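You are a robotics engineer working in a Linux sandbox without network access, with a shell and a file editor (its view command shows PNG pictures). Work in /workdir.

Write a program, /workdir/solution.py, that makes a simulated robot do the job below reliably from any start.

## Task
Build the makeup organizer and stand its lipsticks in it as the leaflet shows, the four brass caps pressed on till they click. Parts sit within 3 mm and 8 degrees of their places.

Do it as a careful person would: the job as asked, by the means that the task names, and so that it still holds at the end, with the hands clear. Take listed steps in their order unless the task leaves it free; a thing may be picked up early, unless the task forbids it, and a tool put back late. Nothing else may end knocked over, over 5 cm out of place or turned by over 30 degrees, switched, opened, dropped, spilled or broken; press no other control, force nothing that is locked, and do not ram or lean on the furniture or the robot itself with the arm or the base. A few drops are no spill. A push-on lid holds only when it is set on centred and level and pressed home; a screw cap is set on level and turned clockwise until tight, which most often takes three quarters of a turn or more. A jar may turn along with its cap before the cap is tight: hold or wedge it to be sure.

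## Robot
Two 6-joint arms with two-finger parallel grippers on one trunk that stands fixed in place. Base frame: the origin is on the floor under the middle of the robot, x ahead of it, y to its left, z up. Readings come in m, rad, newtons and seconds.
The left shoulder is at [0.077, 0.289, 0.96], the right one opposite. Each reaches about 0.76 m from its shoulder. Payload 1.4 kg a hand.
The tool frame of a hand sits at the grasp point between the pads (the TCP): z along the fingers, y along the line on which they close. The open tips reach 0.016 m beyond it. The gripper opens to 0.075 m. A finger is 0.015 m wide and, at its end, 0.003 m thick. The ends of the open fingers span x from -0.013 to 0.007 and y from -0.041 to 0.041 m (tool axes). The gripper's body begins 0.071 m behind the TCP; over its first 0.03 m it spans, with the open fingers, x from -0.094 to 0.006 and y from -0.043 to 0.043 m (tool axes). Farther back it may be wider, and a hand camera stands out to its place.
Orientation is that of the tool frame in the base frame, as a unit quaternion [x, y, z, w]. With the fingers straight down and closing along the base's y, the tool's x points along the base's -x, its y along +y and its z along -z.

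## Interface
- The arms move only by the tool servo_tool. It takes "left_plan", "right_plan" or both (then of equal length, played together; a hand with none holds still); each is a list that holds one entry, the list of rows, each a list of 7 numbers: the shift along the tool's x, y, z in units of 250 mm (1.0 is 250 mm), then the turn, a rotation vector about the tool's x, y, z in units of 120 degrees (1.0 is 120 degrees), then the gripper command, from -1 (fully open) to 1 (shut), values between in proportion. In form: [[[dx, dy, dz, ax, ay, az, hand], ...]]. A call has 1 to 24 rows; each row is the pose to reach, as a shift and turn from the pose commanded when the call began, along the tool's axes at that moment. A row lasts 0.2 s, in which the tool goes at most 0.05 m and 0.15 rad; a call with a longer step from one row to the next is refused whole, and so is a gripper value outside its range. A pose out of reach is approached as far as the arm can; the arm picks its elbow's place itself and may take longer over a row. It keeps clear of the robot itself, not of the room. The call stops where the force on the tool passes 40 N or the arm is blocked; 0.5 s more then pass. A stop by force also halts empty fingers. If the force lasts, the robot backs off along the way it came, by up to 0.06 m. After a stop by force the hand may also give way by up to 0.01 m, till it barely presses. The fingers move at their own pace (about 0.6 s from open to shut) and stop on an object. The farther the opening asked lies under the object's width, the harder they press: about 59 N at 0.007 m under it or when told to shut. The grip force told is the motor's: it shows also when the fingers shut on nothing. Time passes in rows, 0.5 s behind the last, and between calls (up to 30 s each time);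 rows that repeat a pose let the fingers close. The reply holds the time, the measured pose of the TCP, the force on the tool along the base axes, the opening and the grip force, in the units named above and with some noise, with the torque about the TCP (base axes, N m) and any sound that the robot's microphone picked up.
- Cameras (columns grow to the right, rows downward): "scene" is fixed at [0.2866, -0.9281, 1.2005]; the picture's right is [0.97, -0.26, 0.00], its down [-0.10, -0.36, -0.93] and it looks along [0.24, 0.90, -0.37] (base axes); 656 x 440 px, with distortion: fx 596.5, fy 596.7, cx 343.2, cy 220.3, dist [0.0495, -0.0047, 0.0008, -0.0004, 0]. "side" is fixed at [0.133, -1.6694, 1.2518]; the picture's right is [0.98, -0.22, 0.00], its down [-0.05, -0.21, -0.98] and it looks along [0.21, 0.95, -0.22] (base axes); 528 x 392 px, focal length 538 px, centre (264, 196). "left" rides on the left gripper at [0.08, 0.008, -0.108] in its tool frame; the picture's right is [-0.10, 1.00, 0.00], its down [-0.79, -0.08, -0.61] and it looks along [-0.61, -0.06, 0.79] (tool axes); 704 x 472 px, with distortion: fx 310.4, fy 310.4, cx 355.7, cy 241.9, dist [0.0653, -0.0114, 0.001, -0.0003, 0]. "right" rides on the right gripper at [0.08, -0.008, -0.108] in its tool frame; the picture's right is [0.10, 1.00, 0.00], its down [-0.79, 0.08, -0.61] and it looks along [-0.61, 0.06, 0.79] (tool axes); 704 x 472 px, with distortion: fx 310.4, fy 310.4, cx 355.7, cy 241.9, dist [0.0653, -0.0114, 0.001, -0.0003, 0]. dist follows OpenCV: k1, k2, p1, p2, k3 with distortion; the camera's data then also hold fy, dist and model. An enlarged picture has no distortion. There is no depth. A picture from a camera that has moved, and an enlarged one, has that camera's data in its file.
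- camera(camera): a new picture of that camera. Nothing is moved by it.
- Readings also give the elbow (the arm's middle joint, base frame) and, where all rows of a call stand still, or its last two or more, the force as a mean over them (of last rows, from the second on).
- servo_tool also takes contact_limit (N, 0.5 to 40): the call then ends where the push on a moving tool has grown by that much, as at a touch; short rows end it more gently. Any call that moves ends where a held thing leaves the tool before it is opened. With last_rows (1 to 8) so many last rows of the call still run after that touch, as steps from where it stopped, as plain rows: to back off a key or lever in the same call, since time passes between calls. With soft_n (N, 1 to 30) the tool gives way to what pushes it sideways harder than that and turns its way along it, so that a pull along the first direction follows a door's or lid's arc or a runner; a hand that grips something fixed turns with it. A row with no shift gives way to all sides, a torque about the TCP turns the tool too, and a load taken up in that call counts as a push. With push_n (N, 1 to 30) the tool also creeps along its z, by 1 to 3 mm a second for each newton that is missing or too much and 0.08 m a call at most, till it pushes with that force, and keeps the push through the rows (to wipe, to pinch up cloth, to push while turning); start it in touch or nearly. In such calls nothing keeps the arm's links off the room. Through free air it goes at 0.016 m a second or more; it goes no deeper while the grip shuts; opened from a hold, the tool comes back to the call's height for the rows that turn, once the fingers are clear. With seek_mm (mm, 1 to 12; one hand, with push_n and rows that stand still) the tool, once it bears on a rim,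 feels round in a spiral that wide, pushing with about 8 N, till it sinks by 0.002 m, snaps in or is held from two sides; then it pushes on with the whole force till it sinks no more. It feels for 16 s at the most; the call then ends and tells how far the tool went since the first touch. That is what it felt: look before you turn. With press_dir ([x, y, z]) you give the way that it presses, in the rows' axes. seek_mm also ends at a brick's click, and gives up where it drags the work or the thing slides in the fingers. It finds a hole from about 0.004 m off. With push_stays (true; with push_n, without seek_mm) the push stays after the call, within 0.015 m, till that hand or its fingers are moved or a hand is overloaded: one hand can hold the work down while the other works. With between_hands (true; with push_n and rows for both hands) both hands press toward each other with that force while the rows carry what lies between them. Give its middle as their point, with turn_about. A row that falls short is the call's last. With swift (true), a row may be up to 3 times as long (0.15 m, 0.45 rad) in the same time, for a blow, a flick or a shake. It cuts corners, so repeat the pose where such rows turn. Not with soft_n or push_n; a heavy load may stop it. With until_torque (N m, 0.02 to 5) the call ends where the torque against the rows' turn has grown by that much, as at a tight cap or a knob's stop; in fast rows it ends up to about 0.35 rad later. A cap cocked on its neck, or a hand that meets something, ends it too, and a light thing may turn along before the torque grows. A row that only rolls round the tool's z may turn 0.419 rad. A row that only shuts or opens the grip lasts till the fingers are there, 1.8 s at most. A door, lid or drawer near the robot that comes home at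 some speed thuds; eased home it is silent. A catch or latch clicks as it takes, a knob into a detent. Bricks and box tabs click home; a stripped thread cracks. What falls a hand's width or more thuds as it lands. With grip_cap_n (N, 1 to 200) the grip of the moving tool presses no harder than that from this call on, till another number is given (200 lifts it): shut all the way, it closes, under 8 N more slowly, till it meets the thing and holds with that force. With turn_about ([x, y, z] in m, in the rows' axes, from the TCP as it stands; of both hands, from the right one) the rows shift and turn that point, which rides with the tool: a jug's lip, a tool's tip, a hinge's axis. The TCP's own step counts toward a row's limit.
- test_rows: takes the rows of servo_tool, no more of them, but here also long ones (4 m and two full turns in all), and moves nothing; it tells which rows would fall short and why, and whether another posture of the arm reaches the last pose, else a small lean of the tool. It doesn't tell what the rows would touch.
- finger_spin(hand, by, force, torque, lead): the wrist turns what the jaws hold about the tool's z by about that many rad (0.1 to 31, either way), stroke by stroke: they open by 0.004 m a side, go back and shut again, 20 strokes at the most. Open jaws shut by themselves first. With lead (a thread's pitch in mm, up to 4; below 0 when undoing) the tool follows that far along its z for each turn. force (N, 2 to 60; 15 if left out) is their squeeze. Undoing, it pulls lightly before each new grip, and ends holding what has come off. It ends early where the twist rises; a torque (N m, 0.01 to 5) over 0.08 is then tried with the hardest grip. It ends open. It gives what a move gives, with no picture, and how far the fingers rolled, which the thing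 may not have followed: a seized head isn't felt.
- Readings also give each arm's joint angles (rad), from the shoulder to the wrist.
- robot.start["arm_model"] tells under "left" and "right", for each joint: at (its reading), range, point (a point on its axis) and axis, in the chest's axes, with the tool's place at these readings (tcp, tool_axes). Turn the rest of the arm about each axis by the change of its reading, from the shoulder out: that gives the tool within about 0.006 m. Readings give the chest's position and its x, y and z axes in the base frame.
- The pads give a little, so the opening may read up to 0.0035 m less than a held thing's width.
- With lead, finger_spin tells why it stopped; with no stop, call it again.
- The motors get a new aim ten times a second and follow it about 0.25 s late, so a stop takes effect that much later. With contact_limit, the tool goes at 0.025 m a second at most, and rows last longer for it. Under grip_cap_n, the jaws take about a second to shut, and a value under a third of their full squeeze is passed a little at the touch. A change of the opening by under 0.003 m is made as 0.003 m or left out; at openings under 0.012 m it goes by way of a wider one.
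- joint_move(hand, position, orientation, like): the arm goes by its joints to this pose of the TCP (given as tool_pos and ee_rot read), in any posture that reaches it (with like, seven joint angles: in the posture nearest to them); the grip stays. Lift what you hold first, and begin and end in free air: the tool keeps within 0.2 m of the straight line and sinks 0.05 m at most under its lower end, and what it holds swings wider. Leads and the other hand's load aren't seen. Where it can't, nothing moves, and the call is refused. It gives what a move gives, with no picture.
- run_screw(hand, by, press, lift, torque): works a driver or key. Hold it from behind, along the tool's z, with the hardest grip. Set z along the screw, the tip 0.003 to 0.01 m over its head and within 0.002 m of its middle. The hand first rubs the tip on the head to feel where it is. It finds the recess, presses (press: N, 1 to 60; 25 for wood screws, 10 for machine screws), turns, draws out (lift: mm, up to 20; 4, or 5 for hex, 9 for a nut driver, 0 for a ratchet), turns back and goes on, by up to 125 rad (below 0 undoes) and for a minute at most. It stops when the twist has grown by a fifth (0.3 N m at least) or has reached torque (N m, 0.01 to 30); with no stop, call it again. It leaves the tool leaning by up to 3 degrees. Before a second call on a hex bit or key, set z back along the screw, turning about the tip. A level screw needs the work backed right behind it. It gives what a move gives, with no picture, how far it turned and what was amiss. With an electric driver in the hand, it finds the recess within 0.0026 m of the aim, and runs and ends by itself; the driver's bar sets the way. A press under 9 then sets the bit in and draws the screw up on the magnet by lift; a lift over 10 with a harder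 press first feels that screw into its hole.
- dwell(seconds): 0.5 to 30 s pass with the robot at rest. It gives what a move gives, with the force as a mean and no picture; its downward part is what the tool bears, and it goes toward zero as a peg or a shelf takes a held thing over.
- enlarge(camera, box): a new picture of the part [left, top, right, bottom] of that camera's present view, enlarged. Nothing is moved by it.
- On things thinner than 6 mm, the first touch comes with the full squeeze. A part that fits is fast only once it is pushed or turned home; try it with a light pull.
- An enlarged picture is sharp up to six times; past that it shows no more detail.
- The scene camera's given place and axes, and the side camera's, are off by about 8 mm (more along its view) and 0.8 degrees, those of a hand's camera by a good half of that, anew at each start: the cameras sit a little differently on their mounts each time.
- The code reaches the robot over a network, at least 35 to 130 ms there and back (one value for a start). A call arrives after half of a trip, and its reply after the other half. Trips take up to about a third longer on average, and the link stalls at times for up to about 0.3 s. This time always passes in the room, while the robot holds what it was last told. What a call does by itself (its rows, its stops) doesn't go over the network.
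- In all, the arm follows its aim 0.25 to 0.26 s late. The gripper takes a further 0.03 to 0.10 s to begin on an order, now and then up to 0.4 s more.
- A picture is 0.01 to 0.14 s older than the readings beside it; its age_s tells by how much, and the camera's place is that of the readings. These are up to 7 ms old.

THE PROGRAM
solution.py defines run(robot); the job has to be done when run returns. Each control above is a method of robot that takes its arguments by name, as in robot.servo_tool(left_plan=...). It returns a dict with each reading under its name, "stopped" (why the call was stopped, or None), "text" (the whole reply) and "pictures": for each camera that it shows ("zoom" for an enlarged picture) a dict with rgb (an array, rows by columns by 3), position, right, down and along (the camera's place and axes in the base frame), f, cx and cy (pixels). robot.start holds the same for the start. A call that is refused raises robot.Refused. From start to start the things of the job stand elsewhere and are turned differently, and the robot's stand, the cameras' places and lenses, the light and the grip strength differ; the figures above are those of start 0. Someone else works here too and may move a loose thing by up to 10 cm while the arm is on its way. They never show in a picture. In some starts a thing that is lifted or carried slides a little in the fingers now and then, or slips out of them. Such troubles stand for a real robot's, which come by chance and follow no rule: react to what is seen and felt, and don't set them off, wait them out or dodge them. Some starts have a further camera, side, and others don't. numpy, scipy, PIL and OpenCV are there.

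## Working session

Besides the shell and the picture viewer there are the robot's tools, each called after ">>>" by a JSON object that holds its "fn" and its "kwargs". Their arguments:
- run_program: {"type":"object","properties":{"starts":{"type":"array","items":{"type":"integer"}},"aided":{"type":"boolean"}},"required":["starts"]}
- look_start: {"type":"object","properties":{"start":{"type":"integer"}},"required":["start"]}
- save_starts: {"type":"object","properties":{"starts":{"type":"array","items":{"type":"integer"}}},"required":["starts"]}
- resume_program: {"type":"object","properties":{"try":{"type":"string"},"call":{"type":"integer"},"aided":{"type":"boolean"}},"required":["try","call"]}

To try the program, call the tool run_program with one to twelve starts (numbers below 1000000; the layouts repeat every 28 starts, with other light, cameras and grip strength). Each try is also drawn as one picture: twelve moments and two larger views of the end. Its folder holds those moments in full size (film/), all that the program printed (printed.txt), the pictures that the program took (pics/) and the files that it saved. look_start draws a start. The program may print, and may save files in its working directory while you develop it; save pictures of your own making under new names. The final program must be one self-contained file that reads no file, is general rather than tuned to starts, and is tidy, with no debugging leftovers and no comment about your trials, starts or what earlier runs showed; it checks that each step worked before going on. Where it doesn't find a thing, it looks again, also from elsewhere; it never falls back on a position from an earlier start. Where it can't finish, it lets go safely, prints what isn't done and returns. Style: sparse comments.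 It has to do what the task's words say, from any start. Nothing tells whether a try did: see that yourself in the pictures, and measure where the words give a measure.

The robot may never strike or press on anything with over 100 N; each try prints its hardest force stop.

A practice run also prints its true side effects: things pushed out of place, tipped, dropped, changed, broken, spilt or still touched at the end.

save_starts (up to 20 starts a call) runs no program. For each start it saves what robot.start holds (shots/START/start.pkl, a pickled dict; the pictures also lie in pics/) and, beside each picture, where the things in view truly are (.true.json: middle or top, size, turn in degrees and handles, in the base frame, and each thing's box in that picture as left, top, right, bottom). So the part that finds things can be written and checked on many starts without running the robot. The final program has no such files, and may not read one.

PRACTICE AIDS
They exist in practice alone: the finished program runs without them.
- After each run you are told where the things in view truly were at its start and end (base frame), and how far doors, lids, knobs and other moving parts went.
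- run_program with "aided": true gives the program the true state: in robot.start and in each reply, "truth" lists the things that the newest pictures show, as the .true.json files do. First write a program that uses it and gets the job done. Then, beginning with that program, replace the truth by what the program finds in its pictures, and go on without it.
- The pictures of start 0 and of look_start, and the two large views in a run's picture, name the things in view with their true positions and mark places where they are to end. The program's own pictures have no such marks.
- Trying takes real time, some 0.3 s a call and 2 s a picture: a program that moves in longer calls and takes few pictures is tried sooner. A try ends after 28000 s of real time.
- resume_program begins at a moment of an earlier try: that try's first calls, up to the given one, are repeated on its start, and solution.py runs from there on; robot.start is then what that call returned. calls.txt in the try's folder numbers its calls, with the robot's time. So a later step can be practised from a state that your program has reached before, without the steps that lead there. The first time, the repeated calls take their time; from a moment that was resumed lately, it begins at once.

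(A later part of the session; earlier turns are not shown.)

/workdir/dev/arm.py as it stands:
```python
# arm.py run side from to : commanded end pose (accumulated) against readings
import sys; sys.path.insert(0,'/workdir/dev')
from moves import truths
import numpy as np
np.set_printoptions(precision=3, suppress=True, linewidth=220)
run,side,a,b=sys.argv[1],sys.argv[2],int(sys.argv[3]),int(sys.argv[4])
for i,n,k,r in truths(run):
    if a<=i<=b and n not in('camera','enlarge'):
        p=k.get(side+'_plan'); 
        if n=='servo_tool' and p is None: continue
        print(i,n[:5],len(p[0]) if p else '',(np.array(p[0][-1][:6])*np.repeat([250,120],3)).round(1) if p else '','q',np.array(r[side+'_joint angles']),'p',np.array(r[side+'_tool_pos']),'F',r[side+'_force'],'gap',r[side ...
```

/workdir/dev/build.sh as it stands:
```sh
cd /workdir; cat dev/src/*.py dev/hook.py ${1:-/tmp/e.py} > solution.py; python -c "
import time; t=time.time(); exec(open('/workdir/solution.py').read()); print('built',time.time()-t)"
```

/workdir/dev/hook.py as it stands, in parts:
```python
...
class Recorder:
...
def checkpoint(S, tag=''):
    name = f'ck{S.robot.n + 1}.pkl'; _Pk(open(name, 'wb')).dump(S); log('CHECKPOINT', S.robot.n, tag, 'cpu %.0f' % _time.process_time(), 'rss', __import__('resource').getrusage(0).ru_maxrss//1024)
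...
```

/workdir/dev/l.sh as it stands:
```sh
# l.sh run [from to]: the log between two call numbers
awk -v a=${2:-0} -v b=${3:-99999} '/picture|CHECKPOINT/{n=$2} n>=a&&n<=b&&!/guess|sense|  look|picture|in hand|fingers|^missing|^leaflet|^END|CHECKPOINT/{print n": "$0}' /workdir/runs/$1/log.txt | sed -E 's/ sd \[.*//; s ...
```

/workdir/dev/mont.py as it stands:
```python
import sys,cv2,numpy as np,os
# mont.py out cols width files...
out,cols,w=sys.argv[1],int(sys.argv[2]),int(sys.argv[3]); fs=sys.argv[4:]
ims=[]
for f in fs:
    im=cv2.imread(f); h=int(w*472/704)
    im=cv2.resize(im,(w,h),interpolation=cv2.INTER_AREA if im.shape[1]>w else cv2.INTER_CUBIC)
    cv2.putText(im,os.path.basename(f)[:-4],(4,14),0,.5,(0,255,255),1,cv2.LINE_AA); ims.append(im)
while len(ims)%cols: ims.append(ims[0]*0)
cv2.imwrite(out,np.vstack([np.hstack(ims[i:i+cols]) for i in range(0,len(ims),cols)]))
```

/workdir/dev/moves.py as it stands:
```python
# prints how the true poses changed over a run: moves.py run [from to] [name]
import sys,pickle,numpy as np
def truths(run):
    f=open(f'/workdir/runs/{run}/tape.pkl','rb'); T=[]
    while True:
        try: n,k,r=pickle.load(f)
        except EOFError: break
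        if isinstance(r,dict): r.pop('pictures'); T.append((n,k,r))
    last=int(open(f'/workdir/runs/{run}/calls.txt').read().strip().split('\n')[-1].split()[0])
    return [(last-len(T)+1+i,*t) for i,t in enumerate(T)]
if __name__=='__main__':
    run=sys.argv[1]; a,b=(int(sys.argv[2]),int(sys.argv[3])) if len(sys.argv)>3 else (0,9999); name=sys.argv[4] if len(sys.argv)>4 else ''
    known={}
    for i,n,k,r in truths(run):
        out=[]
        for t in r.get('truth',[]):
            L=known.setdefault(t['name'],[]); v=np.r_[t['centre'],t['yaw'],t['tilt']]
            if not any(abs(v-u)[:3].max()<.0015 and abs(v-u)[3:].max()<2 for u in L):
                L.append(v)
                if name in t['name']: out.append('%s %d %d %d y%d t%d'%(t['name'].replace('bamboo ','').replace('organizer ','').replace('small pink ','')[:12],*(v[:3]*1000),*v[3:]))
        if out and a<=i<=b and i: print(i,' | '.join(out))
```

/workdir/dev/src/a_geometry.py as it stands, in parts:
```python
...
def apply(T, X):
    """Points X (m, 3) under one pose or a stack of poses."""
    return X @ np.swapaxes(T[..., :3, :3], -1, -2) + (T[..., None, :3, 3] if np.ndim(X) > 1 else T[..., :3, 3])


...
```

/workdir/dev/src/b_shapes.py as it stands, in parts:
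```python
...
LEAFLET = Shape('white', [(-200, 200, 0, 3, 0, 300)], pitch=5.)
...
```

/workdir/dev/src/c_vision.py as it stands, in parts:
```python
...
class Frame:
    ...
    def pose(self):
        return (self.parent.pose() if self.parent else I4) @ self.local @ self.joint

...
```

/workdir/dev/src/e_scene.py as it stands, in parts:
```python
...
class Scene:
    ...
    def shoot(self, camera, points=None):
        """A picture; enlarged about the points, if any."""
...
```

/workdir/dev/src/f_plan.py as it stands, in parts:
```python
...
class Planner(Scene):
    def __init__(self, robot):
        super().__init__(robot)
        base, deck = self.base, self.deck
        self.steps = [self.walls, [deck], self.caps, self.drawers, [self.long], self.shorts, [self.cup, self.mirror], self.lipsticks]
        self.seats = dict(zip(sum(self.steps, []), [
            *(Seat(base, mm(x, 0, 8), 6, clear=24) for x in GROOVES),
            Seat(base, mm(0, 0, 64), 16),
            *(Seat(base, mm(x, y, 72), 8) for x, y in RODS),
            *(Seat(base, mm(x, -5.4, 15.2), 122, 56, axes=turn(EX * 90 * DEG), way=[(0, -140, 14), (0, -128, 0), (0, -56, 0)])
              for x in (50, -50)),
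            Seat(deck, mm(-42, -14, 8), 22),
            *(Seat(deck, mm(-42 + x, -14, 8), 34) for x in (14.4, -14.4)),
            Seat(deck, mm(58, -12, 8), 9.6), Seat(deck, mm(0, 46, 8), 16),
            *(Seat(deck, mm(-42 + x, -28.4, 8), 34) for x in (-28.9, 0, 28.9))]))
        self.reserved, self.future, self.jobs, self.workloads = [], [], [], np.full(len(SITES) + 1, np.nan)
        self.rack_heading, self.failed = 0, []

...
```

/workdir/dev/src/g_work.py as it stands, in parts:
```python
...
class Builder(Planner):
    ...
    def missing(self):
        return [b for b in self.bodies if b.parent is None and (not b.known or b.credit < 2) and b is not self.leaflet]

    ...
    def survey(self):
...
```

View /tmp/m.png

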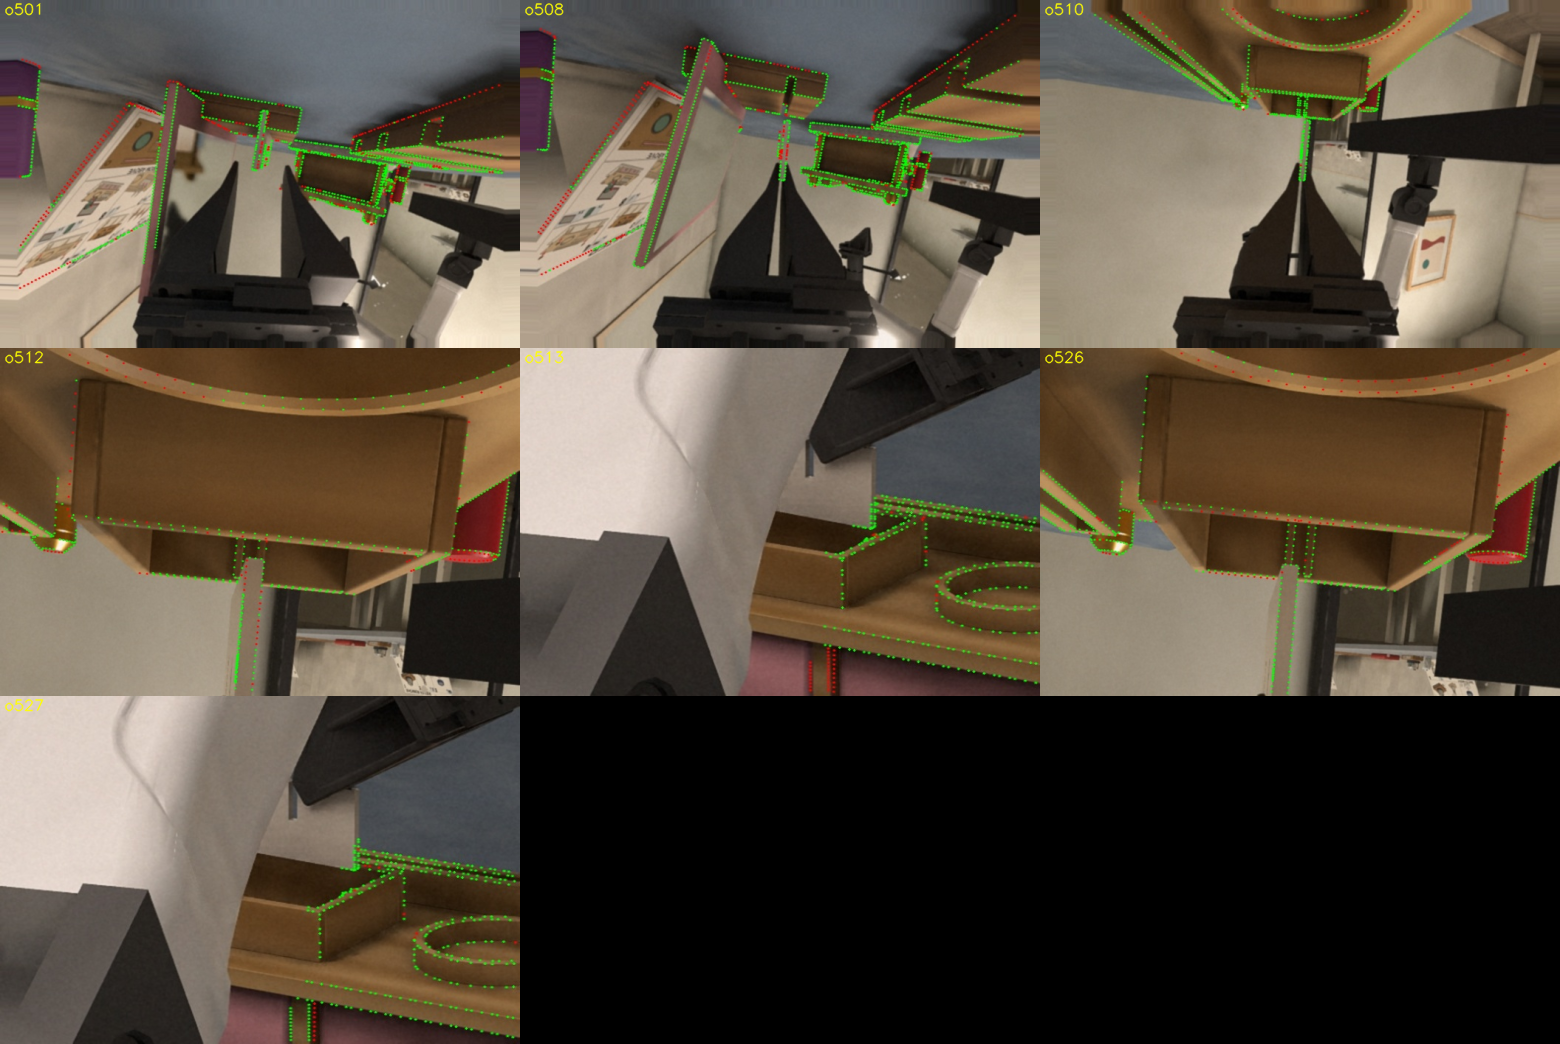

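```bash
cd /workdir; sh dev/l.sh 021_start6 279 | grep -v "faint\|refit" | head -14; python dev/moves.py 021_start6 279 640 | tr '\n' ';' | cut -c1-600; python dev/arm.py 021_start6 left 283 298 | cut -c1-190; tail -n 22 /tmp/s3.txt; echo; tail -n 22 /tmp/s4.txt
```

```text
284: took deck miss 4.8 gap 3.6 57.1
295: EVENT 296 598.3 stopped in row 11 (left hand): the force on the tool passed its limit at 40 N (the readings are from after the stop); the command
295: TROUBLE the left arm was stopped: stopped in row 11 (left hand): the force on the tool passed its limit at 40 N (the readings are from after the 
299: watch [-4.2 17.8 16. 3.7 0.3 0.1]
304: watch [ 0.6 6.4 -3.0 0.5 -0.3 -0.2]
304: TROUBLE out of the left arm's reach
304: TROUBLE out of the left arm's reach
304: TROUBLE out of the left arm's reach
304: TROUBLE out of the left arm's reach
304: TROUBLE out of the left arm's reach
304: TROUBLE out of the left arm's reach
304: TROUBLE out of the left arm's reach
304: SKIP ['deck']
294 deck 641 307 791 y74 t1;296 deck 632 274 916 y64 t8;297 deck 627 273 904 y64 t9;298 deck 624 311 773 y74 t4;300 deck 638 310 755 y74 t0;
283 servo 5 [15.3  3.4 20.  -1.3  0.9  1.5] q [0.209 1.335 0.    0.599 1.058 2.464 1.459] p [0.623 0.284 0.78 ] F [-5.7, 1.2, 2.0] gap 0.0216 
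285 servo 4 [-3.1 -0.2  2.3 -0.3 -1.  -0.6] q [0.208 1.37  0.    0.525 1.101 2.47  1.461] p [0.625 0.287 0.781] F [-10.4, 3.6, 1.3] gap 0.0216 
286 servo 3 [ 4.1  4.7  2.9 -0.7  0.1  0.9] q [0.206 1.384 0.    0.534 1.105 2.47  1.461] p [0.62  0.288 0.771] F [0.5, -0.2, 0.3] gap 0.0216 
287 servo 3 [-17.  -12.  -12.2   2.1  -0.2  -2. ] q [0.206 1.368 0.    0.515 1.105 2.47  1.456] p [0.627 0.287 0.785] F [-5.0, 0.6, -0.7] gap 0.0216 
288 servo 3 [18.6 10.4 11.1 -1.6  1.   1.4] q [0.204 1.377 0.    0.531 1.094 2.466 1.459] p [0.624 0.287 0.775] F [3.3, -1.2, 0.1] gap 0.0216 
289 servo 5 [10.3 -0.8  2.8  0.4 -0.8  0.4] q [0.211 1.396 0.    0.543 1.077 2.471 1.463] p [0.621 0.286 0.763] F [-2.4, 0.5, -0.1] gap 0.0216 
290 servo 3 [-13.9 -10.4 -12.4   1.8   0.6  -1.4] q [0.209 1.391 0.    0.546 1.061 2.466 1.454] p [0.624 0.284 0.765] F [9.7, -3.7, -2.0] gap 0.0216 
291 servo 3 [-2.4  2.2  0.4 -0.5 -0.8 -0.2] q [0.211 1.374 0.    0.545 1.079 2.468 1.464] p [0.625 0.284 0.775] F [-8.1, 2.8, -0.6] gap 0.0216 
292 servo 3 [12.6  4.9  9.5 -0.6  0.1  1.6] q [0.211 1.386 0.    0.538 1.07  2.471 1.456] p [0.626 0.284 0.77 ] F [2.8, -1.2, 0.8] gap 0.0216 
293 servo 1 [ 0.  0.  0. -0.  0. -0.] q [0.211 1.389 0.    0.532 1.077 2.471 1.456] p [0.625 0.285 0.77 ] F [-14.5, 5.3, 1.2] gap 0.0036 
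294 servo 8 [-48.5 -10.7 -34.5   1.7  -1.2  -2.5] q [0.213 1.344 0.    0.466 1.175 2.466 1.457] p [0.627 0.283 0.809] F [-9.0, 3.1, -2.4] gap 0.0036 
296 servo 24 [ -15.7   11.9 -214.1   46.6   33.    62.1] q [0.225 1.087 0.    0.412 1.321 2.311 1.265] p [0.616 0.256 0.942] F [-4.5, 2.6, -3.1] gap 0.0036 
297 joint   q [0.225 1.101 0.    0.421 1.335 2.297 1.264] p [0.612 0.255 0.93 ] F [6.5, -1.3, -1.7] gap 0.0036 
298 servo 8 [ 54.3  13.2 111.1  -8.4  -9.7  -6.4] q [0.206 1.367 0.    0.466 1.211 2.463 1.457] p [0.616 0.288 0.796] F [-33.4, 10.5, -3.7] gap 0.0036 
218: wall right tilt 42 0.7 1.6 2.3 =>[-1. 0.3 0.3 -0.3 0.5 0.1]
253: deck left tilt 42 0.7 0.7 1.4 =>[ 0.6 0.4 -0.1 0.0 0.0 0.0]
280: cap left tilt 10 0.4 0.4 0.9 =>[ 0. 0. 0. 0. 0. -0.]
306: cap left tilt 20 0.5 0.5 1.0 =>[0. 0. 0. 0. 0. 0.]
329: cap left tilt 42 0.7 0.9 1.6 =>[ 0. 0. 0. 0. 0. -0.]
363: cap right tilt 42 6.2 0.9 7.1 seat ['red', 'purple']
363: red right tilt 10 0.2 0.2 4.1 park [ 0.4 -0.2] 0 [] =>[-34.3 3.5 -36.6 -0.5 6.2 0.0]
453: cap right tilt 42 3.7 0.9 4.6 seat ['purple']
453: purple left tilt 35 0.5 0.3 4.1 park [0.5 0.3] 0 [] =>[-0.2 -0.7 -1. -0.0 -1. -0. ]
484: cap right tilt 42 1.2 0.9 2.2 =>[ 0. 0. 0. 0. 0. -0.]
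521: drawer left tilt 10 0.3 0.3 0.6 =>[-1.6 -2.0 59.3 -0.4 -0.6 -0.7]
565: push left tilt 35 1.0 []
576: drawer [ 0.4 -1.0 -2.2 -0.1 -0.0 0.0] [0.2 0.2 0.0 0.0 0.1 0.2]
576: drawer left tilt 20 0.4 0.8 1.2 =>[ 0.7 -3.6 53.6 -2.3 -0.7 -1.3]
616: push left tilt 42 1.0 []
625: drawer [-1.5 -1.1 -7.1 -0.0 -0.6 0.0] [0.2 0.2 0.0 0.0 0.0 0.2]
625: long divider right tilt 54 skew -16 6 1.9 1.3 3.2 =>[ 0.2 -0.8 0.9 -1.0 -1.1 -0.5]
668: short divider right tilt 42 0.5 1.0 1.5 =>[ 0.5 0.9 0.7 0.2 -0.0 0.2 ]
707: short divider right tilt 48 0.7 1.1 1.8 =>[-0.0 0.7 0.7 0.1 0.0 -0.0]
741: cup right tilt 35 0.3 0.4 0.7 =>[-0.1 -0.1 0.2 0.3 -0.1 0. ]
804: mirror right tilt 59 skew -8 16 1.6 0.9 2.4 =>[ 0.2 0.3 0.2 -0.0 0.1 0.0]
890: TROUBLE a part is not to be found
494: TROUBLE the long divider is not where it was
503: long divider right tilt 54 skew 24 7 2.4 1.0 3.4
507: TROUBLE the long divider is not where it was
516: long divider right tilt 59 skew 24 7 2.4 1.3 3.7
520: TROUBLE the long divider is not where it was
528: long divider right tilt 42 skew 24 7 3.3 0.7 4.0
532: TROUBLE the long divider is not where it was
532: short divider right tilt 20 0.2 0.4 0.6
536: TROUBLE the short divider is not where it was
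536: EVENT 537 988.8 stopped in (right hand): the arm was blocked (forearm on something outside
536: TROUBLE the right arm was stopped: stopped in (right hand): the arm was blocked (forearm o
541: short divider right tilt 28 0.3 0.4 0.7
543: EVENT 544 1007.1 stopped in (right hand): the arm was blocked; the commanded pose is now t
543: TROUBLE the right arm was stopped: stopped in (right hand): the arm was blocked; the comma
545: short divider right tilt 28 0.3 0.4 0.7
549: EVENT 550 1021.3 stopped in (right hand): the arm was blocked; the commanded pose is now t
549: TROUBLE the right arm was stopped: stopped in (right hand): the arm was blocked; the comma
549: cup right tilt 69 1.6 1.3 2.9
555: EVENT 563 1046.3 stopped in (right hand): the arm was blocked; the commanded pose is now t
555: TROUBLE the right arm was stopped: stopped in (right hand): the arm was blocked; the comma
564: cup right tilt 64 2.2 1.1 3.3
568: TROUBLE out of the right arm's reach
```

```bash
cd /workdir; sh dev/l.sh 021_start3 363 455 | grep -v "faint\|refit\|scene" | head -24;  python dev/moves.py 021_start3 30 900 lipst | sed 's/ lipstick//; s/ lipst//; s/ lipstic//' | awk '{if($0~/t[1-9][0-9]/ || NR%4==0) print}' | tr '\n' ';' | cut -c1-1500; echo; head -8 /tmp/s3.txt; python dev/mont.py /tmp/m.png 3 520 $(ls runs/021_start3/o3[6789]*.jpg | head -9)
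```

```text
363: plan cap right row 8 tilt 42 skew 0 0 cost 6.2 0.9 7.1 seat ['red lipstick', 'purple lipstick']
363: plan red lipstick right row 4 tilt 10 skew 0 0 cost 0.2 0.2 4.1 park [ 0.4 -0.2] 0 []
368: took red lipstick miss 0.5 gap 19.6 22.0
375: watch [-0.3 -1.1 30.1 -0.5 0.1 0. ]
380: watch [12.8 -2.1 20. -1.2 -3.1 -0.0]
385: watch [15.5 -0.8 19.5 -2.2 -4.4 -0.0]
385: insert 0 [-2.8 24.2 6.8 5.2 0.6 -0.0]
385: insert 1 [-21.8 -0.3 -20.3 -0.5 4.2 0.0]
385: missed red lipstick 1
395: missed red lipstick 0
441: out of the right arm's reach
453: placed red lipstick [-34.3 3.5 -36.6 -0.5 6.2 0.0]
453: plan cap right row 8 tilt 42 skew 0 0 cost 3.7 0.9 4.6 seat ['purple lipstick']
453: plan purple lipstick left row 7 tilt 35 skew 0 0 cost 0.5 0.3 4.1 park [0.5 0.3] 0 []
36 red 414 -172 782 y126 t1;54 orange 375 70 804 y128 t1;61 orange 415 -274 781 y-1 t2;82 orange 413 -274 778 y-3 t2;92 orange 411 -274 780 y-5 t2;96 orange 413 -277 778 y-5 t2;108 orange 414 -276 778 y-9 t1;111 orange 428 -225 751 y-15 t90;374 red 411 -247 808 y127 t1;376 red 414 -247 798 y128 t1 | orange 430 -225 750 y-14 t90;378 red 421 -248 798 y128 t2 | orange 434 -225 750 y-14 t90;383 orange 436 -224 750 y-13 t90;389 orange 436 -222 750 y-13 t90;390 red 413 -231 794 y133 t25;391 red 399 -259 771 y141 t51 | orange 482 -231 750 y-11 t90;392 red 392 -256 762 y163 t71;393 red 381 -262 750 y30 t90;394 red 371 -267 750 y39 t90;396 red 346 -299 750 y-140 t90;465 purple 597 353 896 y-179 t1;470 purple 591 353 782 y-179 t2;482 purple 591 352 778 y-179 t0;


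23: site: stay 214.4 best 39.0 ideal 37.2 left base [0.4 0.0] 170 ['red', 'orange', 'cap', 'red
23: red right tilt 20 0.2 0.2 6.9 park [ 0.4 -0.1] 0 [] =>[ 0.0 -0.3 0.7 -0.7 -0.5 -0. ]
46: site: stay 214.1 best 36.5 ideal 35.9 left base [0.4 0.0] 170 ['orange', 'cap']
46: orange right tilt 20 0.3 0.2 7.1 park [ 0.4 -0.2] 0 []
100: TROUBLE the orange did not go in
100: TROUBLE out of the right arm's reach
112: site: stay 214.2 best 35.2 ideal 34.7 left base [0.4 0.0] 170 ['cap']
```

View /tmp/m.png

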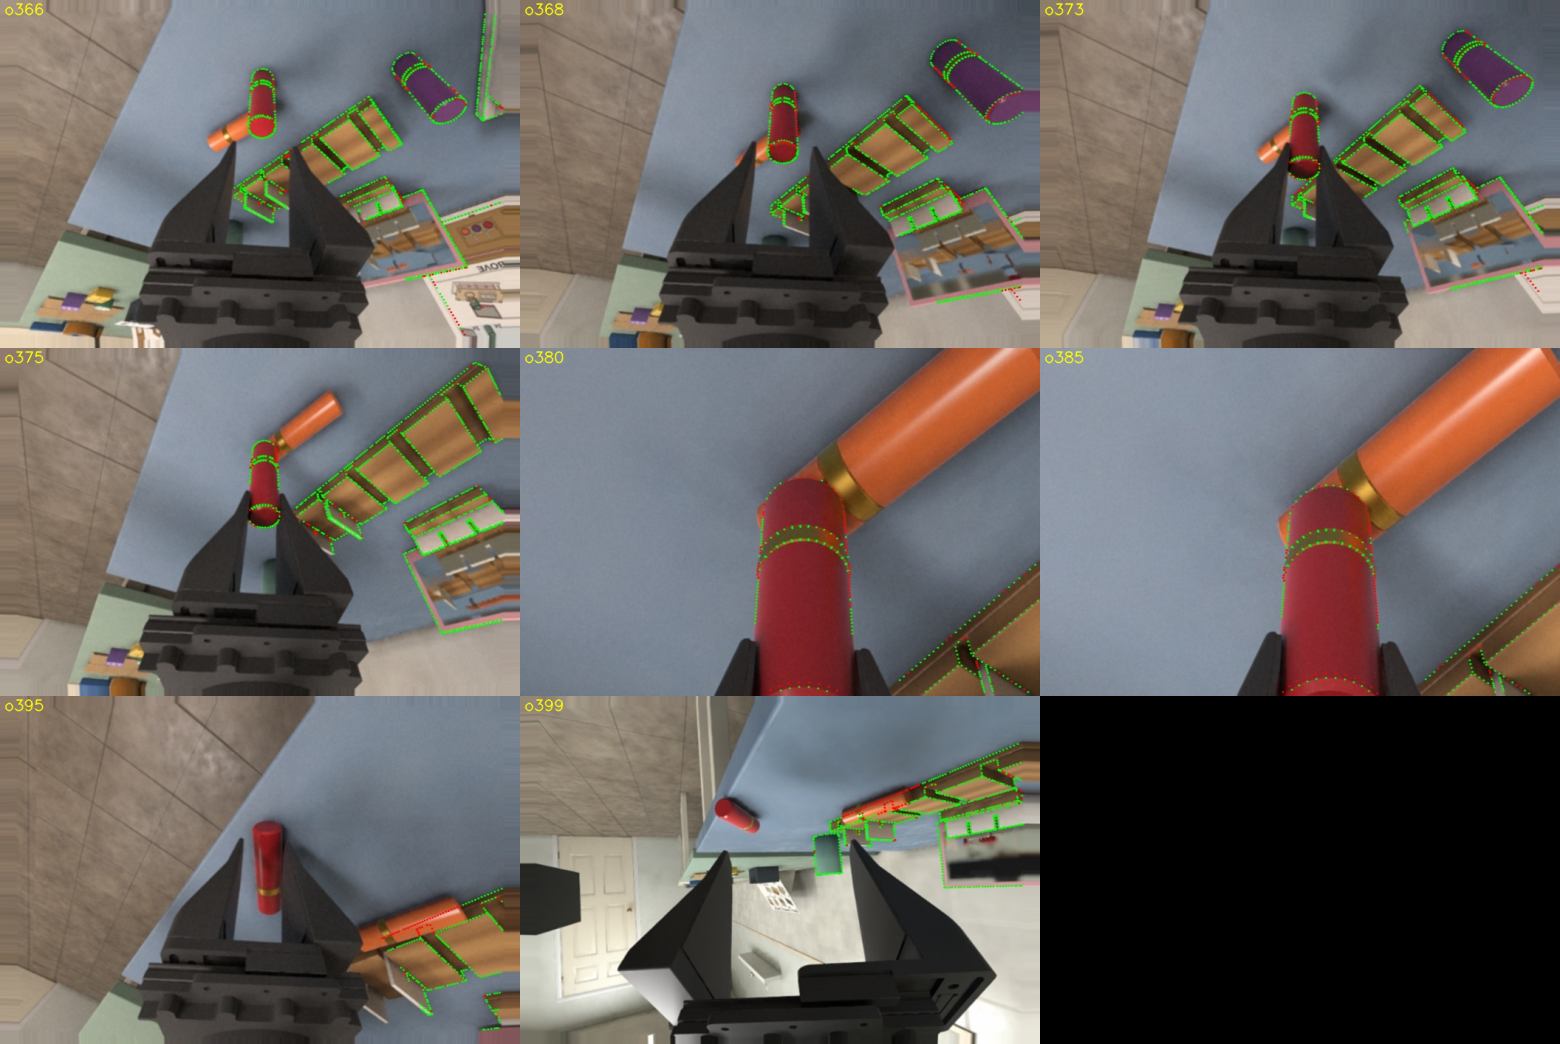

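```bash
cd /workdir; tail -n 26 /tmp/s17.txt | cut -c1-110; echo; python dev/moves.py 021_start17 525 760 | grep -i "long\|mirror" | sed 's/ divider//; s/framed mirro/M/' | tr '\n' ';' | cut -c1-1200; echo;  python dev/moves.py 021_start10 700 1100 mirror | sed 's/framed mirro/M/' | awk 'NR<8||NR%4==0' | tr '\n' ';' | cut -c1-900; python dev/mont.py /tmp/m.png 3 520 $(ls runs/021_start17/o5[2345]*.jpg | tail -6) $(ls runs/021_start17/o7[34]*.jpg | tail -3)
```

```text
391: drawer left tilt 10 0.3 0.3 0.6 =>[ 0.0 -2.1 58.3 -1.9 1.0 -0. ]
436: push right tilt 42 0.7 []
455: drawer [ 0.5 -1.1 -3.8 0.0 0.5 -0.0] [0.2 0.2 0.1 0.1 0.1 0.2]
455: drawer left tilt 20 0.4 0.3 0.7 =>[-0.0 -1.5 60.8 -1.3 0.2 0.0]
498: push left tilt 42 0.6 []
517: drawer [ 0.0 -1.1 -4.5 -0.0 0.0 0.0] [0.2 0.2 0.1 0.0 0.1 0.2]
517: long divider right tilt 28 skew 16 7 1.6 0.5 2.1
523: TROUBLE the long divider has moved
523: long divider right tilt 59 skew 8 -3 2.0 1.4 3.3
528: TROUBLE no free route for the right arm
547: EVENT 550 1071.6 stopped in (right hand): the arm was blocked (forearm on something outsid
547: TROUBLE the right arm was stopped: stopped in (right hand): the arm was blocked (forearm o
547: short divider right tilt 20 0.2 0.3 0.5
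547: EVENT 552 1073.7 stopped (right hand): the force on the tool passed its limit at 40 N (the =>[ 0.0 -0.0 1
625: short divider right tilt 20 0.2 0.3 0.5 =>[ 0.4 -0.0 1.0 0.8 1.2 -0.5]
701: cup right tilt 54 0.9 0.8 1.6 =>[-0.4 0.5 0.0 0.7 -1.9 0.0]
731: mirror right tilt 69 skew -0 16 6.1 1.5 7.6
747: EVENT 748 1409.5 stopped in (right hand): the held thing left the tool; the commanded pose
747: TROUBLE the right arm was stopped: stopped in (right hand): the held thing left the tool; 
895: TROUBLE a part is not to be found
972: EVENT 974 1782.1 stopped in (left hand): the force on the tool passed its limit at 47 N (t
972: EVENT 976 1784.5 stopped in (left hand): the force on the tool passed its limit at 40 N (t
1020: TROUBLE a part is not to be found
1020: purple right tilt 20 0.3 0.3 0.5 =>[ 1.9 -1.0 0.7 0.5 1.1 -0.0]
1053: orange right tilt 20 0.2 0.3 0.5 =>[ 1.8 -0.6 0.9 -0.5 1.3 0.0]
1095: red left tilt 28 0.2 0.3 0.6 =>[-2.0 -1.4 0.9 0.1 -1.5 0. ]

525 long 620 -306 762 y17 t9 | M 660 -293 800 y-74 t0;531 long 622 -305 762 y17 t0;532 long 623 -305 762 y17 t4;533 long 624 -304 762 y17 t10;535 long 627 -303 762 y15 t10 | M 664 -293 800 y-75 t0;536 long 629 -302 762 y14 t10 | M 666 -293 800 y-76 t0;541 long 652 -287 762 y-3 t9 | M 693 -289 800 y-93 t3;549 long 670 -274 762 y-21 t1 | M 715 -293 799 y-111 t10;550 long 684 -273 762 y-33 t0 | M 725 -299 800 y-123 t10;745 long 680 -271 762 y-31 t0 | M 710 -289 800 y-121 t6;746 long 676 -269 762 y-31 t0 | M 706 -288 823 y-121 t5;748 long 674 -268 762 y-30 t0 | M 789 -269 751 y-121 t99;

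845 M 664 -280 799 y-67 t9;847 M 629 -268 800 y-116 t8;848 M 630 -270 822 y-116 t9;850 M 531 -29 896 y-99 t1;852 M 531 -29 883 y-99 t1;859 M 533 -29 884 y-99 t1;862 M 533 -28 882 y-98 t1;874 M 531 -32 883 y-98 t0;887 M 532 -32 885 y-98 t1;920 M 639 -278 840 y-116 t11;934 M 638 -273 810 y-116 t10;941 M 633 -269 810 y-115 t12;963 M 635 -272 813 y-115 t11;995 M 642 -276 838 y-115 t9;1049 M 632 -267 810 y-115 t11;1066 M 628 -292 805 y-94 t28;
```

View /tmp/m.png

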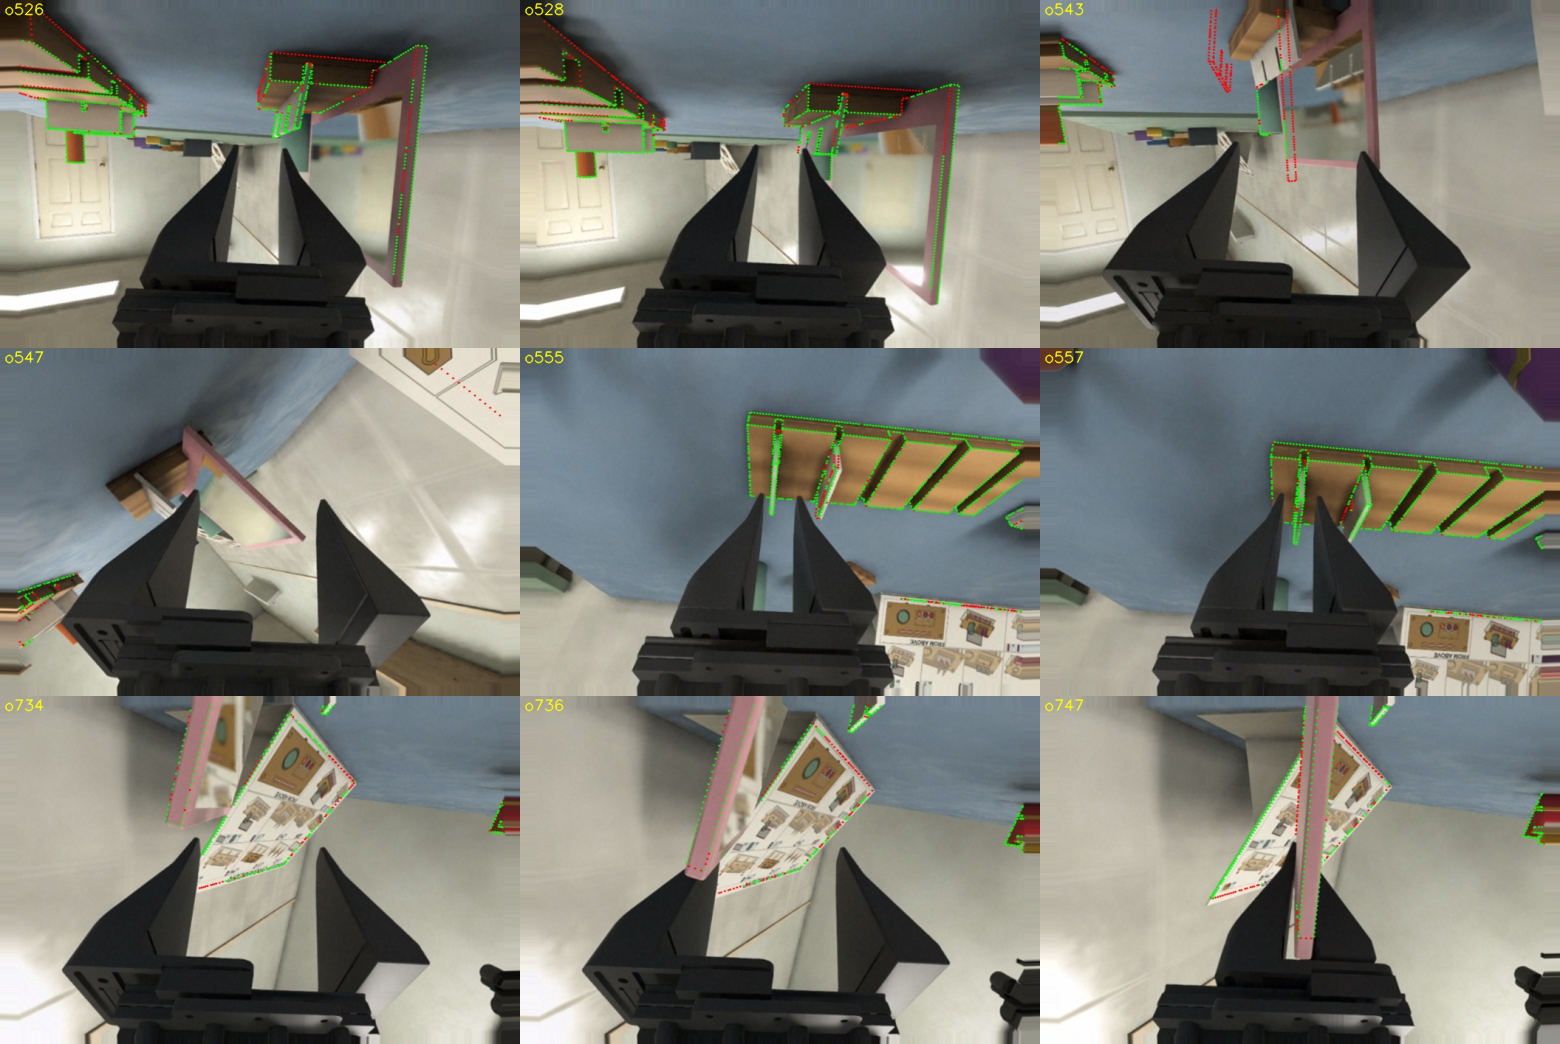

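```bash
cd /workdir; cat > /tmp/e.py <<'E'
def run(robot):
    cv2.setNumThreads(1)
    robot=Recorder(robot); S=Builder(robot); S.survey(); checkpoint(S)
    v=S.shoot(S.fixed[0],apply(S.leaflet.pose(),LEAFLET.hull)); cv2.imwrite('leaf.jpg',v.image[...,::-1])
    print([b.name for b in S.missing()],[b.pose()[:2,3].round(2).tolist() for b in S.caps])
E
sh dev/build.sh
```

```text
built 1.4455657005310059
```

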